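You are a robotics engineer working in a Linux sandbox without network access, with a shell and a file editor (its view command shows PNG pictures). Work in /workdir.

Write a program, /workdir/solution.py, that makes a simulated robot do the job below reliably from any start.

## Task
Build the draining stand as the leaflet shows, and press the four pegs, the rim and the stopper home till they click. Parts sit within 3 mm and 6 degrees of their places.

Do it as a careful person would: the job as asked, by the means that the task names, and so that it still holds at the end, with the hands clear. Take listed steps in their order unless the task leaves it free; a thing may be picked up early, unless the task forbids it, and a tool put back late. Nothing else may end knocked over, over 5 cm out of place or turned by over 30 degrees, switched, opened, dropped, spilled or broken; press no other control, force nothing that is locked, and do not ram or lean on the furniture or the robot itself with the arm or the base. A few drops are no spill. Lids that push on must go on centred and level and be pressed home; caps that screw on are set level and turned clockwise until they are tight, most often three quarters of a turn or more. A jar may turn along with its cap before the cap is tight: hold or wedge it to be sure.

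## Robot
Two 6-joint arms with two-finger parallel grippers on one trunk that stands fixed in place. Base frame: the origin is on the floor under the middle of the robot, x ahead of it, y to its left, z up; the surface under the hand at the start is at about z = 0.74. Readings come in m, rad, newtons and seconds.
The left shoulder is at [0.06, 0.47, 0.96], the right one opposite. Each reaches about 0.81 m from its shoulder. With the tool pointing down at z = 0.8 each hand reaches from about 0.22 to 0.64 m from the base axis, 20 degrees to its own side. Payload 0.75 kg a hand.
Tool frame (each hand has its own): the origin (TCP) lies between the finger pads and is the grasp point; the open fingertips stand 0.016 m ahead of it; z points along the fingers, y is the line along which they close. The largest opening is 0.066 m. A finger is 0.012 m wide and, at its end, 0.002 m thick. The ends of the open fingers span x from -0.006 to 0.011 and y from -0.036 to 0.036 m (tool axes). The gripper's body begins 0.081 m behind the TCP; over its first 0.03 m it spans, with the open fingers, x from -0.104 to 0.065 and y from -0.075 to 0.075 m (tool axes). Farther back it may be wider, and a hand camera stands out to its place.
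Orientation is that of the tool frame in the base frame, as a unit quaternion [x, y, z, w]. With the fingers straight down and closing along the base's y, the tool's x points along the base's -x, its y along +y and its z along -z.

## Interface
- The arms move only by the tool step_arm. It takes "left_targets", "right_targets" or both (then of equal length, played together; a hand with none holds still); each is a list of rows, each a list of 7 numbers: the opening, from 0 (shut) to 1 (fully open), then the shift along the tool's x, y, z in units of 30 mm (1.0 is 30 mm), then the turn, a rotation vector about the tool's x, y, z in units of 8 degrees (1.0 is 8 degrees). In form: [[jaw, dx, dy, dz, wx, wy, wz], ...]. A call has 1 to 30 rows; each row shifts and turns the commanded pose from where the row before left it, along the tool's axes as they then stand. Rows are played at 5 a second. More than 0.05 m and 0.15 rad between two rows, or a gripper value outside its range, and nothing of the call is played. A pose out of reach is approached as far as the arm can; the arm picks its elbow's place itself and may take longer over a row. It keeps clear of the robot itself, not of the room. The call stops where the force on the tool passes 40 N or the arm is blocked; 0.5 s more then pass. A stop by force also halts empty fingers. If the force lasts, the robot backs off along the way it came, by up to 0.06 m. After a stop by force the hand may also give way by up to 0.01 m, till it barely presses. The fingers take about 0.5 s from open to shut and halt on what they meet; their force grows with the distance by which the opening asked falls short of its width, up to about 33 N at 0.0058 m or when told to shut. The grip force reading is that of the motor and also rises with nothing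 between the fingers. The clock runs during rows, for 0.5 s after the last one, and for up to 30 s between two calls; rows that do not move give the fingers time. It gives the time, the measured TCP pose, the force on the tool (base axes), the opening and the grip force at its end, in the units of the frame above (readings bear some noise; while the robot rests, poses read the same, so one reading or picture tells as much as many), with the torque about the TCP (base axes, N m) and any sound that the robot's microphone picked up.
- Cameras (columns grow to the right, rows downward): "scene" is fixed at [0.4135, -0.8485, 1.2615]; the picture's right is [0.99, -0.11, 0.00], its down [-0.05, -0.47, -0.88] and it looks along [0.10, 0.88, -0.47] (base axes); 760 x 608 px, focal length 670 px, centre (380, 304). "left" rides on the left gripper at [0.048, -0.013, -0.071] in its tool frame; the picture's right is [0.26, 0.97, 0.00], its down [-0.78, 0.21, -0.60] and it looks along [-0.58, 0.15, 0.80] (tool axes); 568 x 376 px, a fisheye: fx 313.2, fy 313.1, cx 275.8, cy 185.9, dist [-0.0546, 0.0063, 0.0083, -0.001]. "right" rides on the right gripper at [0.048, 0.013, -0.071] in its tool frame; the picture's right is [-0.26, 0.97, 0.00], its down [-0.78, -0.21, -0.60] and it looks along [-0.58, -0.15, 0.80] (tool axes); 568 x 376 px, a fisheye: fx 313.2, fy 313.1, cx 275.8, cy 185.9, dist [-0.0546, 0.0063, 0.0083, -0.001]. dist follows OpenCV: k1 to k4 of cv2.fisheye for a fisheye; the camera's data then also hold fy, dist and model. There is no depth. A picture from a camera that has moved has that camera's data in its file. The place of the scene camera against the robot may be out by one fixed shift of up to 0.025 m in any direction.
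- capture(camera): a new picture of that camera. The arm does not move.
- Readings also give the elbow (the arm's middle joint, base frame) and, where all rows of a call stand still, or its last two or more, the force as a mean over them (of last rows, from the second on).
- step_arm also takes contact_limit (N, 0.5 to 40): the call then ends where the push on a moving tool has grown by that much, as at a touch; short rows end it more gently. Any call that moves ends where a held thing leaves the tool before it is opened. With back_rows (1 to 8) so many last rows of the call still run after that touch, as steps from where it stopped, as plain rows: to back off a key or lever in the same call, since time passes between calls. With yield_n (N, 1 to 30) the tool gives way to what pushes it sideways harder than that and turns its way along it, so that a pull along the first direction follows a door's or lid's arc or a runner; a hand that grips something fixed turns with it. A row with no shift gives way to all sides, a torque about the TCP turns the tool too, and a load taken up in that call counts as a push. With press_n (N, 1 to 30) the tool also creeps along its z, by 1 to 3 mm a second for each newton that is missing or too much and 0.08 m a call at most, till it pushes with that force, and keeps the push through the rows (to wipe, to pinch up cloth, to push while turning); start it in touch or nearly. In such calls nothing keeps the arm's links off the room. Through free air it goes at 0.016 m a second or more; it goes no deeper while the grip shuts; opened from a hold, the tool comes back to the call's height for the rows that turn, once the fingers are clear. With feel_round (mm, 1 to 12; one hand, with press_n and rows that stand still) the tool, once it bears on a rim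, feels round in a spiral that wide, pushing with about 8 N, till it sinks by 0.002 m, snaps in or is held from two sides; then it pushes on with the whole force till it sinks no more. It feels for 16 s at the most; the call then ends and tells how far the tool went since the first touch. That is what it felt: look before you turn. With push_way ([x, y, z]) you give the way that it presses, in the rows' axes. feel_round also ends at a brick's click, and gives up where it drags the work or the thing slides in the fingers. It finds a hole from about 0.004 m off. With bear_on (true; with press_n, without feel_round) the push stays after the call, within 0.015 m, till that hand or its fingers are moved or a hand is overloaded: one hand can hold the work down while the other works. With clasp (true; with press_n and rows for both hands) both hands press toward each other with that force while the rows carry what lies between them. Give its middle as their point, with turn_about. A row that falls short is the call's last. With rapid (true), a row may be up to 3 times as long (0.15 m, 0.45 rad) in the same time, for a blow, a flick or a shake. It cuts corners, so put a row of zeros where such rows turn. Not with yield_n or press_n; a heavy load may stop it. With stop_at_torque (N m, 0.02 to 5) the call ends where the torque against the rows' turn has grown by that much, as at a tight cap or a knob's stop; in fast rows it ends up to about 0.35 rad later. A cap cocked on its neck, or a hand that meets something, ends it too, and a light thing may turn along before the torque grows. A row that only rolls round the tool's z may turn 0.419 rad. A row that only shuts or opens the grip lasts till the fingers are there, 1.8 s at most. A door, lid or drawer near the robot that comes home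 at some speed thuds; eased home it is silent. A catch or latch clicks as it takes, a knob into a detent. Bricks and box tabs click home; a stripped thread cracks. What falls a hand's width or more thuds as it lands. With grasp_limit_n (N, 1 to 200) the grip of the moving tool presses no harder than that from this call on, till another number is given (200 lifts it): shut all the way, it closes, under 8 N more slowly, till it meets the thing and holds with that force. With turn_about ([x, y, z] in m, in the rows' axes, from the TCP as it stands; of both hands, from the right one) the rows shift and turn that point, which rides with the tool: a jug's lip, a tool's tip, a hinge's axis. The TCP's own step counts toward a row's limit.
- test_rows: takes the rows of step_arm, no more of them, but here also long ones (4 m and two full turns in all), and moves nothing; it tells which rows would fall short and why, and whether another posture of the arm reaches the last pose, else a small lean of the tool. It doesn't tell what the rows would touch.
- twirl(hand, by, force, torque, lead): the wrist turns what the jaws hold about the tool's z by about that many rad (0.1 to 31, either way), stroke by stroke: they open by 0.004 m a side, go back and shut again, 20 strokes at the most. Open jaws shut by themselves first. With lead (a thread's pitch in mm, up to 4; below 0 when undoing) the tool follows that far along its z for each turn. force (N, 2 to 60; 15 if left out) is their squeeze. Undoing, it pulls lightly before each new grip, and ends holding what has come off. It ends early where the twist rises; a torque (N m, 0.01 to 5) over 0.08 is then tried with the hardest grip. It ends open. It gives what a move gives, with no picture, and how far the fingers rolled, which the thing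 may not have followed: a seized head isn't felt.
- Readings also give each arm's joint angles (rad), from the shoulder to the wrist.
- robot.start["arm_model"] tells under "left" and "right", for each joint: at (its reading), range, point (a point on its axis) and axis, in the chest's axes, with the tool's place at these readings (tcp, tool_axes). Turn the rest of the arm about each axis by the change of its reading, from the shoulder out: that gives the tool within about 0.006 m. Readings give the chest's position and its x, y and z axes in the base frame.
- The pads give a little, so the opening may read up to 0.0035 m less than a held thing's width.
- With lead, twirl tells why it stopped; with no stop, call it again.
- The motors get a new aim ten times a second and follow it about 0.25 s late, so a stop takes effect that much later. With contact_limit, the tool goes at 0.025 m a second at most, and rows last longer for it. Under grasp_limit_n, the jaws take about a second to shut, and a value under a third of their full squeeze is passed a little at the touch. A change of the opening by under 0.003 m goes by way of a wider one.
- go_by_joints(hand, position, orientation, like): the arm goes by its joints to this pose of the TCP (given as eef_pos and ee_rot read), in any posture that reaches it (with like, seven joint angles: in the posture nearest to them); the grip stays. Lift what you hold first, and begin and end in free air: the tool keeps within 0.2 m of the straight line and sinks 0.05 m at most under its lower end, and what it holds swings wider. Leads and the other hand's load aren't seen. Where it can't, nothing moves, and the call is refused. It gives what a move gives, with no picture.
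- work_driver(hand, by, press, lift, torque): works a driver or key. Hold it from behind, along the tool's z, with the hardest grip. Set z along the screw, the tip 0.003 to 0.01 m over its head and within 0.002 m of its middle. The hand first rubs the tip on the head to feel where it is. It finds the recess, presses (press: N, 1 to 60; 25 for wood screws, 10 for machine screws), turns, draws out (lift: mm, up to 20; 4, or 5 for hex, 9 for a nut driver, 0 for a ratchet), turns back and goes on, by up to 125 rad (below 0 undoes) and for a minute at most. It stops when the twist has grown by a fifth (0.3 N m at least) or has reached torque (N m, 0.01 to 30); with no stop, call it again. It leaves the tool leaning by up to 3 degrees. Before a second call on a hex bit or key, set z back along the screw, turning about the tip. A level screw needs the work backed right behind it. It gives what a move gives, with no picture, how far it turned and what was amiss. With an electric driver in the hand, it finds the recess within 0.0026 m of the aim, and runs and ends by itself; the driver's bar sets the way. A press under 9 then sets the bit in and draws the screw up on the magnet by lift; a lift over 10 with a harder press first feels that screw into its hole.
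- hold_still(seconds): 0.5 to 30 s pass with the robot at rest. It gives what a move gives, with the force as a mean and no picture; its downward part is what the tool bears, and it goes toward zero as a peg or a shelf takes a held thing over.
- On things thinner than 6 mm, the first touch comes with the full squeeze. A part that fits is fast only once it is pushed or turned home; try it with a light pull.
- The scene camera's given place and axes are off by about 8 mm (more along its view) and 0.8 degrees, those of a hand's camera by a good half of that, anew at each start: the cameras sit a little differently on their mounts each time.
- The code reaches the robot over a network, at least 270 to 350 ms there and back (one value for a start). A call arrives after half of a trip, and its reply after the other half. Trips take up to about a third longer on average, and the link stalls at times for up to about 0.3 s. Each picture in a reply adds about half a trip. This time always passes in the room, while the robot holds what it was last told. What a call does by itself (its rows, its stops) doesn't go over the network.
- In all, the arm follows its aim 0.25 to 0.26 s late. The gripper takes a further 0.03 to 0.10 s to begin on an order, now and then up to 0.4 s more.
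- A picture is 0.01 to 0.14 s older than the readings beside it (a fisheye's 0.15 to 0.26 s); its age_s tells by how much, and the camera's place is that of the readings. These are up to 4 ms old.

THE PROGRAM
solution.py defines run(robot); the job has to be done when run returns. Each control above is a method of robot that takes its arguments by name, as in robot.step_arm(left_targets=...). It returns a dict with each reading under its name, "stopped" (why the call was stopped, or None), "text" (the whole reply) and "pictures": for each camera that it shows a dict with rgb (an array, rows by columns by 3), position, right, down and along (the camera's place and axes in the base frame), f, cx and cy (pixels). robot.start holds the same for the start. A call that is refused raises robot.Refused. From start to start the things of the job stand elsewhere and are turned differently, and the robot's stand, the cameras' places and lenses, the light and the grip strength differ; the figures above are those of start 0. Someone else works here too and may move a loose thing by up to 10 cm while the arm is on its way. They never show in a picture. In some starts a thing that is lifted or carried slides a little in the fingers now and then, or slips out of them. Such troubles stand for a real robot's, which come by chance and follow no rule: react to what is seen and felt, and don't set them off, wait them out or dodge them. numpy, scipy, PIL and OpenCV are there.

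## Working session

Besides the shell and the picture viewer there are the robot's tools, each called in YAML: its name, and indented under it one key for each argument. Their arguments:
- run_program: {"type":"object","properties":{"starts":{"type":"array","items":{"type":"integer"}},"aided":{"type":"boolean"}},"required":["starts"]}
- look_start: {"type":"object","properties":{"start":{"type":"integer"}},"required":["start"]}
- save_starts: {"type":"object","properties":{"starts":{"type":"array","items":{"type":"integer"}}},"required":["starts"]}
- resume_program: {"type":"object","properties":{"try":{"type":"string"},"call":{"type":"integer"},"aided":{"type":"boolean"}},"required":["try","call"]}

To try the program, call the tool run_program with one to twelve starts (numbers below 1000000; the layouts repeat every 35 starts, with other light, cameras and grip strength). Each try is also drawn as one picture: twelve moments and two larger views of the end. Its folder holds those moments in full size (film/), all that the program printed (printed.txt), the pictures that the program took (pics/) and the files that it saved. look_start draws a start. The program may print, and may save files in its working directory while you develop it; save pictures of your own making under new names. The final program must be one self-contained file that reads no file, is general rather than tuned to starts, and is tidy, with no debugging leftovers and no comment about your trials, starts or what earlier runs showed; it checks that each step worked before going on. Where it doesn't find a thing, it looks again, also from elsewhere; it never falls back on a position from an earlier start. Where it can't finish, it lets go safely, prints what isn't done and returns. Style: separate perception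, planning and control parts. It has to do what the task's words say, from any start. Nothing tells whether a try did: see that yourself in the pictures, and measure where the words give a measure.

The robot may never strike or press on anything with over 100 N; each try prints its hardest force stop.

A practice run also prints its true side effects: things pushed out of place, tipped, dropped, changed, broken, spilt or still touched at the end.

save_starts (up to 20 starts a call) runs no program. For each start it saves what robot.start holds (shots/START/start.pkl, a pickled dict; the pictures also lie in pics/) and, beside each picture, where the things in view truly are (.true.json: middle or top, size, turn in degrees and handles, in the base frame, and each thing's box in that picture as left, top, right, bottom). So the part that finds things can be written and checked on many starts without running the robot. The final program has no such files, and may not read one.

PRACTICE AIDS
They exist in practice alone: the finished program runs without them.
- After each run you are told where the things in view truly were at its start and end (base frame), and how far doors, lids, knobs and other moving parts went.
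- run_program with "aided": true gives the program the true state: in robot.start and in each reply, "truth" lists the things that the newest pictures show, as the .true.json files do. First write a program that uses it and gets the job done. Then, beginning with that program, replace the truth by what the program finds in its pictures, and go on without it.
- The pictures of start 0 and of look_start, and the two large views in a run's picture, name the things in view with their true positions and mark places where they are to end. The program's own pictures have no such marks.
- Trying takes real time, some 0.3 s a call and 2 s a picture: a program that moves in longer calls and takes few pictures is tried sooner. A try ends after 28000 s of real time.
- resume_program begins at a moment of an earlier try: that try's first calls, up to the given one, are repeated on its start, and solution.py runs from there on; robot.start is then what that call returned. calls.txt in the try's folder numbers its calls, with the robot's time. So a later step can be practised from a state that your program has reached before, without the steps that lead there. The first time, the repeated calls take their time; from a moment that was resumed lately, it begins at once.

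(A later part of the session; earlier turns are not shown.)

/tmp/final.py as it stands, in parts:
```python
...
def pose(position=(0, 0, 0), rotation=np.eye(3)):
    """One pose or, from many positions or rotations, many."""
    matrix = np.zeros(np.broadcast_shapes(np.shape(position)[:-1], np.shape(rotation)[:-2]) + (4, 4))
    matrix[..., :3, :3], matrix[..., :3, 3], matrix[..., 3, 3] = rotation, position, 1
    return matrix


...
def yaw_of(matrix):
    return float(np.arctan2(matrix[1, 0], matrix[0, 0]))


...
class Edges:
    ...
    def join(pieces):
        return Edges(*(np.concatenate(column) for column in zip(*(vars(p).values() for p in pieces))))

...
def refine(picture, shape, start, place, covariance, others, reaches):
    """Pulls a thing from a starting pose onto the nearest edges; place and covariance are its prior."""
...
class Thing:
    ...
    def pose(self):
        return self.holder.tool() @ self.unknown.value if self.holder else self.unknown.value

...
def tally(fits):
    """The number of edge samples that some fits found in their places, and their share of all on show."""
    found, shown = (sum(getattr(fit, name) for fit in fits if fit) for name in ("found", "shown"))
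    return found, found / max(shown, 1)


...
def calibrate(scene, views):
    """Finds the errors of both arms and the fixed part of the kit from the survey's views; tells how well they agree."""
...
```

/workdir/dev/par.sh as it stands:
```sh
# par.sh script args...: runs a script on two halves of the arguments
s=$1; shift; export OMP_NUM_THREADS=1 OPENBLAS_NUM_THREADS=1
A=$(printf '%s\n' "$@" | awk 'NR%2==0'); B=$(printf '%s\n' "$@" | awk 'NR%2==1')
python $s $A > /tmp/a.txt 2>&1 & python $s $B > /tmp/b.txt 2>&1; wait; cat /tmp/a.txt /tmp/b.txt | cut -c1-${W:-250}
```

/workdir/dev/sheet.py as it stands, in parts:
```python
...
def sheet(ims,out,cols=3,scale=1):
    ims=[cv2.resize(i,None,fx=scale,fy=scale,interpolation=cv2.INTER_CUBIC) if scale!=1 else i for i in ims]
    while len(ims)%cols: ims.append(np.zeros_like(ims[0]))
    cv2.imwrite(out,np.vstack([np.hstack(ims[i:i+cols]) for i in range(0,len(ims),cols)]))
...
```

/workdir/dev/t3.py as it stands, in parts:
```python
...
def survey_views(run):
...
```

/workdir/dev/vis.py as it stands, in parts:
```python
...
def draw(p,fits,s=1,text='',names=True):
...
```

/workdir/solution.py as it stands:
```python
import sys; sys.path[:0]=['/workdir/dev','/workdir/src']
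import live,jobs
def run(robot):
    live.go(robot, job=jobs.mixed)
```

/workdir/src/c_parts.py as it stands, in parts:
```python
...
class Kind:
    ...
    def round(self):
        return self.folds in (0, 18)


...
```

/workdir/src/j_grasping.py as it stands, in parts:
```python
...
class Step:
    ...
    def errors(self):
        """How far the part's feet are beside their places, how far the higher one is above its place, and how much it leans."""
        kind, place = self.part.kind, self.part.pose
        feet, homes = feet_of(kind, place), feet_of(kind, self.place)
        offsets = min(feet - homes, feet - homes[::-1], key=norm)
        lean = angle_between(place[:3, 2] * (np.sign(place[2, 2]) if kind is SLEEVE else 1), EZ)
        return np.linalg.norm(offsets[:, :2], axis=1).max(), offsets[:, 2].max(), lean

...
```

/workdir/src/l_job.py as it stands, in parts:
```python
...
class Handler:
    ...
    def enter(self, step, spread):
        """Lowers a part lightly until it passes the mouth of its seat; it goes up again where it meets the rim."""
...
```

```bash
cd /workdir && F='aligned\|pecked\|press \|watch\|settle\|held \|gripped\|checkpoint'; echo == 46; grep -v "$F" runs/015_start46/say.txt | cut -c1-130 | awk '$1>380' | head -52; echo == 49;  grep -v "$F\|over \|left True" runs/015_start49/say.txt | cut -c1-130 | awk '$1>34' | head -16; echo == 44; grep -v "$F\|over \|left True" runs/015_start44/say.txt | cut -c1-130 | awk '$1>134' | head -14; grep -n "blocked" runs/015_start4[46]/calls.txt | cut -c1-200
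```

```text
== 46
387 INJECT drop of peg at row 7/23
389 SETBACK the peg slipped out of the fingers
401    found peg 0.86 [ 519.43 -158.5   769.09] T77
401  grip peg right cost 2.4 (0, 0, 55) lean 19 gap 29
402 SETBACK the left arm was stopped in row 16 (left hand): the arm was blocked (upper arm on something outside); the commanded po
402  grip peg right cost 2.4 (0, 0, 55) lean 19 gap 29
415    over ['base', 'peg']: miss 2.17 h 25.0 tilt 1.3 r0.80 l0.72 F [ 3.   9.4 -1.3] gap 10.7
420    heard snap
424    left True True rel [-12.77 -61.58  11.18]: miss 1.29 h 0.5 tilt 0.1 r0.92 l0.81 
424  grip peg right cost 0.2 (0, 0, 91) lean 20 gap 31
436 INJECT drop of peg at row 3/21
438 SETBACK the peg slipped out of the fingers
452    found peg 0.35 [ 535.6  -250.28  847.23] T8
465    found peg 0.27 [ 535.59 -250.28  847.2 ] T8
499    found peg 0.31 [ 535.59 -250.28  847.2 ] T8
533    found peg 0.31 [ 535.59 -250.29  847.21] T8
533 SETBACK the peg cannot be found
545    MOVED peg holder [ 0.55  0.01  0.01 -0.   -0.01  0.82] 87 0.59 -> 106 0.72
545    found peg 0.55 [ 535.59 -250.29  847.21] T8
558    found peg 0.58 [ 563.01 -299.79  821.32] T1
558  grip peg right cost 0.2 (0, 0, 91) lean 20 gap 31
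572    over ['base', 'peg']: miss 0.99 h 29.6 tilt 0.2 r0.96 l0.71 F [1.4 2.5 0.7] gap 12.7
575    heard snap
579    left True True rel [ 31.18 -61.63  10.74]: miss 0.32 h 0.0 tilt 0.7 r0.86 l0.81 
== 49
41 INJECT drop of grid at row 14/38
42    heard thud
43 SETBACK the grid slipped out of the fingers
51    found grid 0.0 [ 592.1  -566.9  1046.71] T34
57    found grid 0.0 [ 592.1  -566.9  1046.71] T34
91    found grid 0.28 [ 592.11 -566.9  1046.7 ] T34
125    found grid 0.0 [ 592.11 -566.9  1046.7 ] T34
125 SETBACK the grid cannot be found
131    found grid 0.0 [ 592.12 -566.9  1046.71] T34
137    found grid 0.0 [ 592.12 -566.9  1046.71] T34
172    found grid 0.0 [ 592.12 -566.9  1046.7 ] T34
206    found grid 0.0 [ 592.12 -566.9  1046.71] T34
206 SETBACK the grid cannot be found
206 GIVEN UP
208  grip sleeve right cost 0.6 (0, 0, 72) lean 30 gap 66
215 INJECT drop of sleeve at row 10/18
== 44
135 SETBACK the right arm was stopped in row 16 (right hand): the arm was blocked (hand on the other arm); the commanded pose is n
150    found hoop 0.9 [440.22 -14.01 772.39] T90
150  direct 3.44842171245588 staged 4.832865307912384
150  grip hoop left cost 3.4 (0, 0, 86) lean 47 gap 25
161 INJECT drop of hoop at row 20/29
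164 SETBACK the hoop slipped out of the fingers
178    found hoop 0.9 [436.52 -12.87 772.98] T77
178  direct None staged 4.684719947286427
178  aside hoop to [419.63 491.69 743.89] yaw 90
178  grip hoop left cost 1.5 (35, 0, 50) lean 23 gap 25
188    set down at [464.12 491.69 743.89] drop 4 unrest 0
196  grip hoop left cost 2.8 (35, 0, 50) lean 30 gap 25
220  grip hoop left cost 0.6 (0, 0, 86) lean 30 gap 25
230 INJECT drop of hoop at row 7/15
```

```bash
cd /workdir && F='aligned\|pecked\|press \|watch\|settle\|held \|gripped\|checkpoint'; echo == 51; grep -v "$F" runs/015_start51/say.txt | cut -c1-130 | awk '$1>150' | head -70
```

```text
== 51
163    found rim 0.88 [ 469.59 -213.12  759.6 ] T0
163  grip rim right cost 0.4 (0, 0, 12) lean 30 gap 66
177    over ['base', 'rim']: miss 2.17 h 23.0 tilt 0.5 r0.60 l0.77 F [-4.7 -3.7 -0.9] gap 56.8
186    MOVED rim [ 8.46  3.23 26.47  1.02 -2.54  0.01] 8 0.08 -> 169 0.78
186    doubted: miss 1.54 h 4.2 tilt 0.3  F [-2.8 -0.9 -7.6] gap 55.2
186 SETBACK the rim has not gone into its seat
191    over ['base', 'rim']: miss 0.89 h 25.1 tilt 0.9 r0.65 l0.88 F [3.6 2.2 0.1] gap 55.2
198 SETBACK the rim slipped out of the fingers
213    MOVED base [ 4.87 -0.73  0.02  0.02 -0.01  1.92] 117 0.48 -> 195 0.80
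213    found rim 0.83 [571.97 -87.19 845.09] T0
213  grip rim right cost 0.4 (0, 0, 12) lean 30 gap 66
224    MOVED rim [ 3.98  1.86 12.94 -0.06 -2.76  0.05] 3 0.02 -> 93 0.75
224    doubted: miss 1.38 h 2.2 tilt 1.6  F [4.4 4.2 0.1] gap 55.9
228    left True False rel [104.51  45.07  85.14]: miss 1.26 h 0.8 tilt 0.1 r0.86 l0.78 
228  aside peg to [385.66 -60.33 758.9 ] yaw 0
228  grip peg right cost 1.5 (0, 0, 91) lean 60 gap 31
239    MOVED peg [-15.72 -39.2    7.06 -27.04  10.3   -0.06] 12 0.23 -> 43 0.51
239    set down at [ 385.66 -110.33  758.9 ] drop 0 unrest 0
241 INJECT drop of peg at row 5/27
243 SETBACK the peg slipped out of the fingers
257    found peg 0.87 [ 436.9  -222.38  759.47] T90
257  grip stopper right cost 0.7 (0, 0, 12) lean 30 gap 41
266 INJECT drop of stopper at row 9/30
267    heard thud
268 SETBACK the stopper slipped out of the fingers
281    found stopper 0.93 [ 679.36 -212.7   749.87] T180
281  aside peg to [385.66 -60.51 758.9 ] yaw 0
281  grip peg right cost 1.5 (0, 0, 91) lean 60 gap 31
292    set down at [ 385.66 -110.51  758.9 ] drop 0 unrest 0
299  direct None staged inf
299  aside stopper to [ 511.71 -309.97  772.  ] yaw 0
299  grip stopper right cost 1.4 (0, 0, 12) lean 30 gap 41
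306    set down at [ 511.71 -309.97  762.  ] drop 0 unrest 0
313 SETBACK no hand can take the stopper to its seat
313  direct None staged 2.5619029239317923
313  aside stopper to [ 431.57 -276.68  764.  ] yaw 30
313  grip stopper right cost 1.3 (0, 0, 12) lean 45 gap 41
320    set down at [ 436.57 -285.34  764.  ] drop 0 unrest 0
327  grip stopper right cost 1.1 (0, 0, 12) lean 45 gap 41
337    over ['base', 'stopper']: miss 1.12 h 30.8 tilt 0.5 r1.00 l0.94 F [ -6.3 -10.8   2.4] gap 23.0
349    heard snap
353    left True True rel [104.26 -54.69   7.3 ]: miss 0.46 h 0.5 tilt 0.2 r1.00 l1.00 
353 base shift [-0.  0.  0.]
353  grip peg bar left cost 0.2 (0, 0, np.float64(11.0)) lean 10 gap 45
361 INJECT drop of peg bar at row 1/12
363 SETBACK the peg bar slipped out of the fingers
377    found peg bar 0.66 [342.98 -21.56 762.21] T0
377  grip peg bar left cost 0.2 (0, 0, np.float64(11.0)) lean 11 gap 45
389    over ['base', 'peg bar']: miss 0.77 h 27.7 tilt 0.1 r0.78 l0.87 F [-5.4  4.9 -1.4] gap 27.5
398    left True False rel [-33.63 -61.82   7.05]: miss 0.51 h 0.8 tilt 0.3 r0.79 l0.88 
398  grip peg right cost 1.5 (0, 0, 91) lean 40 gap 31
411    over ['base', 'peg']: miss 0.38 h 28.3 tilt 0.8 r0.80 l0.89 F [1.9 5.2 0.4] gap 12.7
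416    heard snap
420    left True True rel [-99.46 -61.51  11.4 ]: miss 0.25 h 0.7 tilt 0.7 r0.73 l0.90 
420  grip peg right cost 0.8 (0, 0, 91) lean 40 gap 31
429    MOVED peg [-12.94 -39.65  11.61 -25.04   8.05   0.13] 25 0.33 -> 47 0.82
429 INJECT drop of peg at row 4/45
431 SETBACK the peg slipped out of the fingers
444    found peg 0.86 [ 512.16 -169.17  767.96] T78
444  grip peg right cost 1.3 (0, 0, 74) lean 21 gap 29
456    over ['base', 'peg']: miss 1.47 h 31.7 tilt 0.5 r0.86 l0.97 F [2.5 2.5 0. ] gap 10.5
462    heard snap
466    left True True rel [-55.46 -61.33  10.97]: miss 0.16 h 0.3 tilt 1.1 r0.87 l0.86 
466  grip peg right cost 0.5 (0, 0, 91) lean 30 gap 31
474 INJECT drop of peg at row 6/18
476 SETBACK the peg slipped out of the fingers
491    found peg 0.82 [ 520.19 -159.73  768.41] T77
491  grip peg right cost 2.4 (0, 0, 91) lean 41 gap 31
503    over ['base', 'peg']: miss 0.97 h 29.2 tilt 0.6 r0.77 l0.94 F [ 3.4  1.9 -1.2] gap 12.4
509    heard snap
```

```bash
cd /workdir/dev && cat > x4.py <<'E'
from t3 import *
for s in sys.argv[1:]:
    S,V,truth=survey_views(s); k=[0]
    def on(n,*a):
        if n=='pass':
            print(k[0],'mat',S.mat.pose[:3,3]*1e3,round(yaw_of(S.mat.pose)/DEG,1),' '.join(f'{tally(list(v.fits.values()))[1]:.2f}' for v in V),S.left.errors(S.left.joints)/DEG,S.right.errors(S.right.joints)/DEG); k[0]+=1
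    import h_finding; lo=h_finding.lay_out_kit
    def lo2(sc):
        lo(sc); ims=[]
        for v in V:
            S.enter(v); ims.append(draw(v.picture,{t:refine(v.picture,t.shape,t.pose,t.pose,1e-12*np.eye(6),(),(2,)) for t in (S.mat,S.base)}))
        sheet(ims,f'../v/lk{s}.png',4,0.6)
    h_finding.lay_out_kit=lo2
    HOOKS[:]=[on]; print(calibrate(S,V)); h_finding.lay_out_kit=lo
    sheet([draw(v.picture,v.fits) for v in V],f'../v/sv{s}.png',4,0.6)
E
bash par.sh x4.py 015_start40 015_start46
```

```text
0 mat [464.41  14.7  752.  ] 1.0 0.46 0.56 0.50 0.30 0.26 0.16 0.42 0.24 0.69 0.45 0.49 0.85 0.61 0.71 0.82 0.77 [ 0.17 -0.28  0.45  0.61 -1.86  0.12] [ 0.96  0.24  0.06 -1.91  0.85  3.56]
1 mat [473.19  14.59 752.  ] 0.2 0.30 0.28 0.30 0.24 0.17 0.16 0.30 0.29 0.68 0.45 0.50 0.82 0.61 0.70 0.86 0.76 [ 0.26 -0.59  0.51  0.05 -1.85  0.9 ] [ 0.77  0.31  0.02 -2.07  0.75  3.64]
2 mat [475.73  12.72 752.  ] 0.0 0.44 0.55 0.41 0.25 0.21 0.14 0.36 0.18 0.68 0.42 0.46 0.79 0.61 0.68 0.84 0.72 [ 0.13 -0.66  0.78  0.12 -2.33  1.23] [ 0.57  0.41 -0.1  -2.05  0.98  3.87]
3 mat [478.32  12.76 752.  ] -0.1 0.44 0.54 0.40 0.27 0.24 0.21 0.35 0.28 0.68 0.43 0.47 0.82 0.62 0.69 0.85 0.75 [ 0.04 -0.87  1.09  0.35 -2.13  1.22] [ 0.54  0.27 -0.08 -2.14  0.92  3.68]
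0.4718344438606122
0 mat [366.58  56.95 752.  ] 11.0 0.03 0.03 0.09 0.08 0.06 0.06 0.04 0.02 0.58 0.56 0.66 0.67 0.50 0.77 0.64 0.52 [-0.32  1.25 -3.69  1.72 -1.17  5.36] [ 7.17 -1.16  0.78  2.71  0.82  4.59]
1 mat [367.38  57.48 752.  ] 10.8 0.04 0.02 0.03 0.08 0.08 0.06 0.03 0.02 0.61 0.55 0.63 0.66 0.51 0.74 0.63 0.51 [-0.27  1.83 -3.8   1.66 -1.1   5.4 ] [ 7.3  -1.18  0.95  2.63  0.54  4.74]
2 mat [367.43  57.81 752.  ] 10.8 0.04 0.02 0.03 0.08 0.04 0.03 0.01 0.02 0.58 0.53 0.62 0.63 0.46 0.75 0.62 0.42 [-0.34  1.25 -3.89  1.75 -1.12  5.25] [ 7.31 -0.96  1.    2.55  0.42  4.78]
3 mat [367.9   58.09 752.  ] 10.8 0.01 0.02 0.03 0.02 0.02 0.05 0.02 0.01 0.61 0.54 0.62 0.68 0.49 0.74 0.61 0.57 [-0.37  1.88 -3.88  1.74 -1.07  5.27] [ 7.39 -0.94  0.94  2.58  0.37  4.83]
0.3108553045351827
```

```bash
cd /workdir; ls; wc -l src/*.py; ls runs | tail -20; cat mk.py
```

```text
dev
leaf.py
mk.py
mont.py
old
pics
runs
shots
solution.py
src
start0
tr.py
v
   130 src/a_geometry.py
   290 src/b_shapes.py
   260 src/c_parts.py
   147 src/d_camera.py
   174 src/e_fitting.py
    58 src/f_kinematics.py
   444 src/g_scene.py
   352 src/h_finding.py
   239 src/i_planning.py
   419 src/j_grasping.py
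   220 src/k_control.py
   559 src/l_job.py
  3292 total
012_start70
012_start77
012_start78
012_start99
013_start52
013_start64
013_start69
013_start77
014_start36
014_start37
014_start38
014_start39
015_start40
015_start44
015_start45
015_start46
015_start47
015_start48
015_start49
015_start51
"""mk.py            -> dev stub for a whole run
mk.py RUN CALL [job] -> dev stub that resumes from a checkpoint
mk.py final      -> the self-contained program"""
import sys,glob,re
a=sys.argv[1:]
if a[:1]==['final']:
    text='\n\n'.join(''.join(l for l in open(f) if not l.rstrip().endswith('# DEV')).strip('\n')+'\n' for f in sorted(glob.glob('/workdir/src/[a-z]_*.py')))
    text=re.sub(r'\n{4,}','\n\n\n',text)
    text=text.replace('surprise: float','surprise: float').replace('float(np.sqrt(moved @ pull)),\n               )','float(np.sqrt(moved @ pull)))')
    open(a[1] if len(a)>1 else '/workdir/solution.py','w').write(text)
else:
    args=''
    if a:
        d=glob.glob(f'/workdir/runs/{a[0]}*')[0]; args=f", resume='{d}/cp{int(a[1]):04d}.pkl', base={a[1]}"
        if len(a)>2: args+=f", job=__import__('jobs').{a[2]}"
    open('/workdir/solution.py','w').write(f"import sys; sys.path[:0]=['/workdir/dev','/workdir/src']\nimport live\ndef run(robot):\n    live.go(robot{args})\n")
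```

```bash
cd /workdir; cat src/h_finding.py
```

```text
from g_scene import *  # DEV
# ======================================================================================
# Perception, part 4: finding the kit with arms that are not yet calibrated, and finding loose things.
# ======================================================================================


def lock_on_mat(scene, view):
    """Corrects a rough belief by laying the mat, less the base, over the blue of a picture."""
    scene.enter(view)
    picture, mat = view.picture, scene.mat
    pixels = np.mgrid[4:picture.width:7, 4:picture.height:7].reshape(2, -1).T
    blue, *others = (picture.colours[colour][pixels[:, 1], pixels[:, 0]] for colour in (BLUE, WOOD, BROWN, GREEN, BLACK))
    usable = picture.open_at(pixels) & (np.max(others, axis=0) < 0.3) & (picture.sights(pixels)[:, 2] < -0.35)
    blue, sights, eye = blue[usable], picture.sights(pixels[usable]), picture.pose[:3, 3]
    base_place = inverse(mat.pose) @ scene.base.pose

    def expected(place, width):
        start, ways = carry(inverse(place), eye), sights @ place[:3, :3]

        def outside(shape, frame, z):
            points = carry(inverse(frame), start + ways * ((z - start[2]) / ways[:, 2])[:, None])
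            return (np.abs(points[:, :2]) - shape.high[:2]).max(axis=1)

        inside = np.min([-outside(MAT.shape, np.eye(4), 0)] + [outside(BASE.shape, base_place, z) for z in (0, 17 * MM)], axis=0)
        return 0.5 + 0.5 * np.tanh(inside / width)

    rows, place = scene.against_camera(view, mat), mat.pose
    stiffness = np.linalg.inv(scene.belief.spread(rows) + FIT_NOISE)
    for width in np.repeat([40, 25, 15, 9, 5], 5) * MM:
        now = expected(place, width)
        slope = np.stack([(expected(nudged(place, 1e-5 * step), width) - now) / 1e-5 for step in np.eye(6)], axis=1)
        information = 0.3 * slope.T @ slope
        place = nudged(place, np.linalg.solve(information + stiffness, 0.3 * slope.T @ (blue - now) - stiffness @ difference(place, mat.pose)))
    moved = difference(place, mat.pose)
    scene.belief.learn(rows, information, (information + stiffness) @ moved, scatter(3 * MM, 0.4 * DEG))


def orient_base(scene, views):
    """Tells which way round the base lies, from its cup, spout and studs."""
    base, scores = scene.base, []
    for half_turn in (np.eye(4), flat_pose(0, 0, 0, np.pi)):
        fits = [align(view.picture, base.shape, base.pose @ half_turn, scatter(2 * MM, 0.5 * DEG), scene.bodies(base)) for view in views]
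        scores.append(sum(fit.found for fit in fits if fit))
    if scores[1] > scores[0]:
        base.unknown.value = base.pose @ flat_pose(0, 0, 0, np.pi)


def lay_out_kit(scene):
    """Expects the holders on the mat, and the hoops and pegs in them."""
    for holder, place, slots, parts in ((scene.hoop_holder, HOOP_HOLDER_PLACE, HOOP_SLOTS, scene.hoops),
                                        (scene.peg_holder, PEG_HOLDER_PLACE, PEG_SLOTS, scene.pegs)):
        holder.expect(scene.mat.pose @ place, lying_flat(5 * MM, 1.5 * DEG), scene.mat)
        for part, slot in zip(parts, slots):
            part.expect(holder.pose @ slot, part.play(lying_flat(0.5 * MM, 0.7 * DEG, 0.3 * MM, 1.2 * DEG), place=holder.pose @ slot), holder)
            part.rests_on = holder


def balance(scene, arm, views):
    """Finds a camera's colour cast from the tints of the mat, the base and the holders."""
    swatches = ((scene.mat, (-0.225, 0.21), range(-140, 141, 40), range(-380, 381, 40), 0),
                (scene.base, (0, 0), (-100, -50, 0, 50), (-40, -20, 35), FLOOR),
                (scene.peg_holder, (0.09, -0.215), (-17, 17), (-45, 0, 45), 22),
                (scene.hoop_holder, (0.11, -0.28), (-44, 44), (-72, -36, 0, 36, 72), 22))
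    casts = [[] for _ in swatches]
    for view in views:
        scene.enter(view)
        tints = view.picture.tints()
        for found, (thing, tint, xs, ys, z) in zip(casts, swatches):
            pixels = view.picture.project(carry(thing.pose, np.array(list(itertools.product(xs, ys, [z]))) * MM))
            column, row = np.rint(pixels[view.picture.open_at(pixels)]).astype(int).T
            found += list((tints[row, column] - tint)[view.picture.colours[thing.kind.colour][row, column] > 0.5])
    arm.cast = np.mean([np.median(found, axis=0) for found in casts if len(found) > 10] or [(0, 0)], axis=0)
    for view in views:
        view.picture.colours = view.picture.classify(arm.cast)


# Each round through the views starts from a share of the first doubt, and trusts a single fit more than the last round did.
CALIBRATION = ((1.0, scatter(3 * MM, 0.6 * DEG), 1), (0.3, scatter(1 * MM, 0.25 * DEG), -1), (0.1, scatter(0.3 * MM, 0.1 * DEG), 1), (0.05, FIT_NOISE, -1))


def calibrate(scene, views):
    """Finds the errors of both arms and the fixed part of the kit from the survey's views; tells how well they agree."""
    for arm in scene.arms:
        scene.fit_mount(arm, [view for view in views if view.arm is arm])
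    scene.mat.expect(MAT_PLACE, lying_flat(60 * MM, 3 * DEG))
    scene.base.expect(MAT_PLACE @ BASE_PLACE, lying_flat(12 * MM, 3 * DEG), scene.mat)
    for _ in range(2):
        for arm in scene.arms:
            arm.distrust()
        scene.mat.expect(scene.mat.pose, lying_flat(60 * MM, 3 * DEG))
        scene.base.expect(scene.mat.pose @ BASE_PLACE, lying_flat(12 * MM, 3 * DEG), scene.mat)
        for view in views:
            lock_on_mat(scene, view)
    lay_out_kit(scene)
    for arm in scene.arms:
        balance(scene, arm, [view for view in views if view.arm is arm])
    rough = scene.belief.covariance.copy()
    for share, noise, order in CALIBRATION:
        scene.belief.covariance, scene.noise = share * rough, noise
        for view in views[::order]:
            scene.observe([view])
        orient_base(scene, views)
        hook('pass', scene, views)  # DEV
    return tally([fit for view in views for fit in view.fits.values()])[1]


CELL = 4 * MM
WORK_AREA = (-0.19, 0.37, -0.62, 0.62)      # the table top round the middle of the mat: x from, to, y from, to
VIEW_NOISE = scatter(0.6 * MM, 0.3 * DEG)


class FloorMap:
    """Where, seen from above, several views agree on a colour that no known thing accounts for."""

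    def __init__(self, scene, views, height, by_spots, unsure):
        x0, x1, y0, y1 = WORK_AREA + np.repeat(scene.mat.pose[:2, 3], 2)
        self.cells = np.stack(np.meshgrid(np.arange(x0, x1, CELL), np.arange(y0, y1, CELL), [0.0], indexing="ij"), axis=-1)[:, :, 0]
        self.levels = scene.level(self.cells)
        self.cells[..., 2] = self.levels + height
        points, self.sightings = self.cells.reshape(-1, 3), []
        for view in views:
            picture, eye = view.picture, view.picture.pose[:3, 3]
            pixels = picture.project(points + (22 * MM * unit((eye - points) * (1, 1, 0.3)) if by_spots else 0))
            shown = np.flatnonzero(picture.open_at(pixels) & (unit(points - eye)[:, 2] < -0.3))
            beyond = points[shown] + (points[shown] - eye) * (height / (eye[2] - points[shown, 2]))[:, None]
            shown = shown[~hidden(scene.bodies(scene.mat, None if by_spots else scene.base, *unsure) + scene.surroundings(), eye, beyond, 3 * MM)]
            weight = np.zeros(len(points))
            weight[shown] = np.linalg.norm(points[shown] - eye, axis=1) ** -3
            self.sightings.append((view, pixels.reshape(self.cells.shape[:2] + (2,)), weight.reshape(self.cells.shape[:2])))

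    def evidence(self, colour):
        total, count = 0, 1e-9
        for view, pixels, weight in self.sightings:
            total, count = total + weight * sample(view.coloured(colour), pixels), count + weight
        told = (count > 0.1) & ((colour != WHITE) | (self.levels > TABLE_TOP))
        return np.where(told, total / (count + 8) - 0.3, -0.25).astype(np.float32)


def resting(shape, rotation, x, y, level):
    """The pose in which a thing, so turned, rests on a level with its middle over a point."""
    middle = rotation @ shape.middle
    return pose((x - middle[0], y - middle[1], level - (shape.skin @ rotation[2]).min()), rotation)


def footprint(shape, rotation):
    flat = (shape.skin - shape.middle) @ rotation[:2].T / CELL
    half = int(shape.size / CELL) + 3
    image = np.zeros((2 * half + 1,) * 2, np.uint8)
    cv2.fillConvexPoly(image, cv2.convexHull(np.rint(flat[:, ::-1] + half).astype(np.int32)), 1)
    return image.astype(np.float32)


def guesses(scene, kind, views, unsure=()):
    """Poses in which a loose thing of a kind may lie, with the covariance of each; the unsure things hide nothing."""
    found = []
    for rest in kind.rests:
        height = np.ptp(kind.shape.skin @ rest[2])
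        floor = FloorMap(scene, views, 0.6 * height, kind is SLEEVE, unsure)
        evidence = floor.evidence(kind.colour)
        upright = abs(rest[2, 2]) > 0.9
        period = 2 * np.pi if kind in (HOOP, PEG, STOPPER) and not upright else np.pi
        yaws = [0.0] if kind.round and upright else np.arange(0, period, 7.5 * DEG if kind.shape.size > 0.06 else 30 * DEG)
        prints = [footprint(kind.shape, turn(EZ * yaw) @ rest) for yaw in yaws]
        scores = np.array([cv2.filter2D(evidence, -1, p, borderType=cv2.BORDER_CONSTANT) / p.sum() for p in prints])
        for _ in range(3):
            _, i, k = np.unravel_index(np.argmax(scores), scores.shape)
            order = np.argsort(-scores[:, i, k])[:1 if kind.shape.size > 0.06 else None]
            for n in order if scores[:, i, k].max() > -0.2 else ():
                x, y = floor.cells[i, k, :2]
                found.append((scores[n, i, k], turn(EZ * yaws[n]) @ rest, x, y))
            near = np.linalg.norm(floor.cells[..., :2] - floor.cells[i, k, :2], axis=-1) < 0.03
            scores[:, near | (cv2.warpAffine(prints[order[0]], np.array([[1., 0, k - len(prints[0]) // 2], [0, 1, i - len(prints[0]) // 2]]), near.shape[::-1]) > 0)] = -1
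    best = max((score for score, *_ in found), default=0)
    return [guess for score, rotation, x, y in found if score + 0.3 > 0.6 * (best + 0.3) for guess in supports(scene, kind, rotation, x, y)]


def supports(scene, kind, rotation, x, y):
    """How a thing may rest over a point: flat on the mat or the table, or leaning on the mat's edge."""
    shape = kind.shape
    on_mat = np.mean(scene.level(carry(resting(shape, rotation, x, y, 0), shape.skin)) > TABLE_TOP)
    local = carry(inverse(scene.mat.pose), (x, y, 0))
    beyond = np.abs(local[:2]) - MAT.shape.high[:2]
    shift, yaw = (9 * MM, 12 * DEG) if kind is SLEEVE else (4 * MM, 4 * DEG if shape.size > 0.06 else 12 * DEG)
    flat = [level for level, possible in ((MAT_TOP, on_mat > 0.3), (TABLE_TOP, on_mat < 0.2)) if possible]
    options = [(resting(shape, rotation, x, y, level), lying_flat(shift, yaw, 0.2 * MM, 0.2 * DEG), 1.0) for level in flat]
    if 0 < on_mat < 0.75:
        axis = int(np.argmax(beyond))
        hinge = np.cross(EZ, scene.mat.pose[:3, axis] * np.sign(local[axis]))
        reach = np.ptp(shape.skin @ rotation.T @ np.cross(hinge, EZ))
        for share in (0.95, 0.5):
            tilt = np.arctan2(MAT_TOP - TABLE_TOP, share * reach)
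            place = resting(shape, turn(hinge * tilt) @ rotation, x, y, TABLE_TOP)
            options.append((place, lying_flat(shift, yaw, 1.5 * MM, 0.3 * tilt), 0.9 if beyond.max() > -4 * MM else 0.75))
    return options


def hidden(bodies, eye, points, grown):
    """Which points lie behind some bodies."""
    behind = np.zeros(len(points), bool)
    for shape, place in bodies:
        behind[~behind] = shape.hides(carry(inverse(place), eye), carry(inverse(place), points[~behind]), grown)
    return behind


def strays(scene, view, shape):
    """For each pixel: 1 where it has a shape's colour and nothing known accounts for that, 0 where something does, else -1."""
    picture = view.picture
    coloured = (np.max([view.coloured(colour) for colour in shape.colours], axis=0) > 0.5) & (picture.blocked == 0)
    rows, columns = np.nonzero(cv2.dilate(coloured.astype(np.uint8), np.ones((3, 3))))
    ends = picture.on_level(np.c_[columns, rows], TABLE_TOP)
    alike = [body for body in scene.bodies() if body[0].colours & shape.colours] + scene.surroundings()
    image = np.full(coloured.shape, -1, np.float32)
    image[rows, columns] = (carry(inverse(scene.mat.pose), ends)[:, 0] > TABLE_FRONT) & ~hidden(alike, picture.pose[:3, 3], ends, 2.5 * MM)
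    return image


class Cloud:
    """Where in the space over the table several views agree on stray colours of a shape."""

    def __init__(self, scene, views, shape):
        x0, x1, y0, y1 = WORK_AREA + np.repeat(scene.mat.pose[:2, 3], 2)
        self.corner = np.array([x0, y0, TABLE_TOP + CELL / 2])
        size = (np.array([x1 - x0, y1 - y0, 0.13]) / CELL).astype(int)
        images, votes = [strays(scene, view, shape) for view in views], np.zeros(size, np.uint8)
        for view, image in zip(views, images):
            pixels = 2 * np.argwhere(image[::2, ::2] > 0)[:, ::-1]
            for layer in range(size[2]):
                cells = np.rint((view.picture.on_level(pixels, self.corner[2] + layer * CELL) - self.corner) / CELL).astype(int)
                votes[tuple(cells[np.all((cells >= 0) & (cells < size), axis=1)].T)] += 1
        cells = np.argwhere(votes >= 2)
        self.points, total, count = self.corner + cells * CELL, np.zeros(len(cells)), 1
        for view, image in zip(views, images):
            pixels = view.picture.project(self.points)
            told = view.picture.open_at(pixels)
            told[told] = ~hidden(scene.bodies(), view.picture.pose[:3, 3], self.points[told], 0)
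            column, row = np.rint(pixels * told[:, None]).astype(int).T
            total, count = total + told * image[row, column], count + told * np.abs(image[row, column])
        self.strengths, evidence = np.maximum(total / count, 0), np.zeros(size, np.float32)
        evidence[tuple(cells.T)] = self.strengths
        self.blurred = {blur: ndimage.gaussian_filter(evidence, blur) for blur in (0.5, 1.5)}

    def at(self, points, blur):
        return ndimage.map_coordinates(self.blurred[blur], np.moveaxis((points - self.corner) / CELL, -1, 0), order=1)


def fallen_guesses(scene, kind, views):
    """Poses in which a fallen thing may lie, on whatever it has landed; the search anneals from many attitudes at once."""
    shape, cloud, random = kind.shape, Cloud(scene, views, kind.shape), np.random.default_rng(0)
    if cloud.strengths.max(initial=0) < 0.4:
        return []
    skin = random.choice(shape.skin, 50)
    inner, outer = (skin + depth * shape.outward(skin) - shape.middle for depth in (-2 * MM, 7 * MM))
    tilts = np.arange(0, min(angle_between(kind.rests[-1][:, 2], EZ) + 46 * DEG, 181 * DEG), 45 * DEG)
    attitudes = np.array([about_z(yaw * DEG) @ about_x(tilt) for tilt in tilts for yaw in range(0, 360, 30)])
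    turns = np.repeat(attitudes[:, None], 200, axis=1)
    anchors = random.choice(cloud.points, turns.shape[:2], p=cloud.strengths ** 3 / np.sum(cloud.strengths ** 3))
    middles = anchors - np.einsum("aijk,aik->aij", turns, random.choice(inner, turns.shape[:2]))
    each = np.arange(len(attitudes))[:, None]
    for spread in 0.72 ** np.arange(9):
        filled, around = (cloud.at(middles[:, :, None] + probes @ np.swapaxes(turns, 2, 3), 1.5 if spread > 0.3 else 0.5).mean(axis=2)
                          for probes in (inner, outer[::2]))
        straying = np.linalg.norm(turns - attitudes[:, None], axis=(2, 3)) / np.sqrt(2)
        scores = (filled - 0.4 * around) / (1 + 0.5 * straying ** 2)
        order = np.argsort(-scores, axis=1)[:, np.arange(100) % 5]
        best = scores.max(axis=1), turns[each, order][:, 0], middles[each, order][:, 0]
        noise = random.standard_normal(order.shape + (6,)) * spread * (np.arange(100) >= 5)[:, None]
        turns = Rotation.from_rotvec(0.25 * noise[..., 3:].reshape(-1, 3)).as_matrix().reshape(order.shape + (3, 3)) @ turns[each, order]
        middles = middles[each, order] + 0.2 * shape.size * noise[..., :3]
    places = pose(best[2] - best[1] @ shape.middle, best[1])
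    scores = best[0] * [1 - 0.15 * ramp(unrest(kind, place), 0, 30 * DEG) for place in places]
    chosen = []
    for k in np.argsort(-scores)[:np.sum(scores > 0.7 * scores.max())]:
        if len(chosen) < 16 and not any(same_pose(kind, places[k], other) for other in chosen):
            chosen.append(places[k])
    return [(place, scatter(3 * MM, min(6 * MM / shape.size, 14 * DEG)), 0.97) for place in chosen]


def unrest(kind, place):
    """By what angle a pose differs from the ways in which a thing lies on a level surface."""
    return min(abs(angle_between(place[:3, 2], EZ) - angle_between(rest[:, 2], EZ)) for rest in kind.rests)


def same_pose(kind, a, b):
    """Whether two poses of a thing are about alike."""
    limit = min(8 * MM / kind.shape.size, 20 * DEG)
    return norm(carry(a, kind.shape.middle) - carry(b, kind.shape.middle)) < 6 * MM and angle_between(a[:3, 2], b[:3, 2]) < limit \
        and (kind.round or abs(a[:3, 0] @ b[:3, 0]) > np.cos(limit))


def taken(scene, thing, place):
    """Whether a pose of a thing is filled by a known thing that looks like it."""
    points = carry(place, thing.shape.skin[::2])
    return any(np.mean(shape.distance(carry(inverse(other), points)) < 2 * MM) > 0.35
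               for shape, other in scene.bodies(thing) if shape.colours & thing.shape.colours)


def trial(scene, thing, place, covariance, views):
    """Fits a guess to several views in turn: the pose that comes of it, and the share and the number of its edges that are found."""
    others, covariance = scene.bodies(*scene.riders(thing)), thing.play(covariance, place=place) + thing.spin(place, 7 * DEG)
    for view in views[:3]:
        fit = align(view.picture, thing.shape, place, covariance + FIT_NOISE, others, view.blobs)
        if fit and fit.agreement > 0.25:
            softened = np.linalg.solve(np.eye(6) + fit.information @ VIEW_NOISE, fit.information)
            place, covariance = fit.pose, np.linalg.inv(np.linalg.inv(covariance + FIT_NOISE) + 0.3 * softened)
    fits = [fit for fit in (refine(view.picture, thing.shape, place, place, VIEW_NOISE, others, (3, 2)) for view in views) if fit]
    return place, sum(fit.agreement * fit.share for fit in fits) / (sum(fit.share for fit in fits) + 0.15), tally(fits)[0]


def best_views(scene, thing, place, views, count):
    def worth(view):
        return shown_edges(view.picture, thing.shape, place, scene.bodies(*scene.riders(thing)))[1] / norm(view.picture.pose[:3, 3] - place[:3, 3])
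    return sorted(views, key=worth, reverse=True)[:count]


def best_guess(scene, thing, candidates, views):
    """The score, the fitted pose and the covariance of the candidate that the views bear out best."""
    best, most = (0.0, None, None), 0.0
    for place, covariance, liking in candidates:
        chosen = best_views(scene, thing, place, views, 4)
        fitted, agreement, found = trial(scene, thing, place, covariance, chosen)
        hook('trial', scene, thing, place, fitted, agreement * liking, chosen)  # DEV
        if agreement * liking * found ** 0.35 > most and not taken(scene, thing, fitted):
            best, most = (agreement * liking, fitted, covariance), agreement * liking * found ** 0.35
    return best


def find_loose(scene, thing, views, least, further=()):
    """Looks for a lost thing in some views, anywhere on the table and at some further guesses; it must score the least to be found."""
    score, place, covariance = best_guess(scene, thing, [*further, *guesses(scene, thing.kind, views)], views)
    if score > least:
        thing.expect(place, thing.play(np.minimum(covariance, scatter(2 * MM, 3 * DEG)), place=place) + thing.spin(place, 2 * DEG), scene.mat)
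    hook('found', scene, thing, score)  # DEV
    return thing.found


def find_fallen(scene, thing, views, least, hints):
    """Looks for a lost thing on the table, on other things and at some likely poses."""
    likely = [(place, scatter(3 * MM, 4 * DEG), 1.0) for place in hints]
    return find_loose(scene, thing, views, least, likely + fallen_guesses(scene, thing.kind, views))


def find_carrier(scene, thing, views):
    """Looks for the base or a holder anywhere on the table, and moves the parts on it along; tells whether it was found."""
    candidates = [(thing.pose, lying_flat(5 * MM, 2 * DEG), 1.0)]
    for place, _, _ in guesses(scene, thing.kind, views, scene.riders(thing)):
        yaw = yaw_of(thing.pose) + wrap(yaw_of(place) - yaw_of(thing.pose), np.pi)
        candidates.append((flat_pose(*place[:2, 3], scene.level(place[:3, 3]), yaw), lying_flat(8 * MM, 4 * DEG), 1.0))
    score, place, _ = best_guess(scene, thing, candidates, views)
    if score > 0.4:
        scene.shake(scene.riders(thing), lying_flat(2 * MM, 1 * DEG), place @ inverse(thing.pose))
    hook('found', scene, thing, score)  # DEV
    return score > 0.4
```

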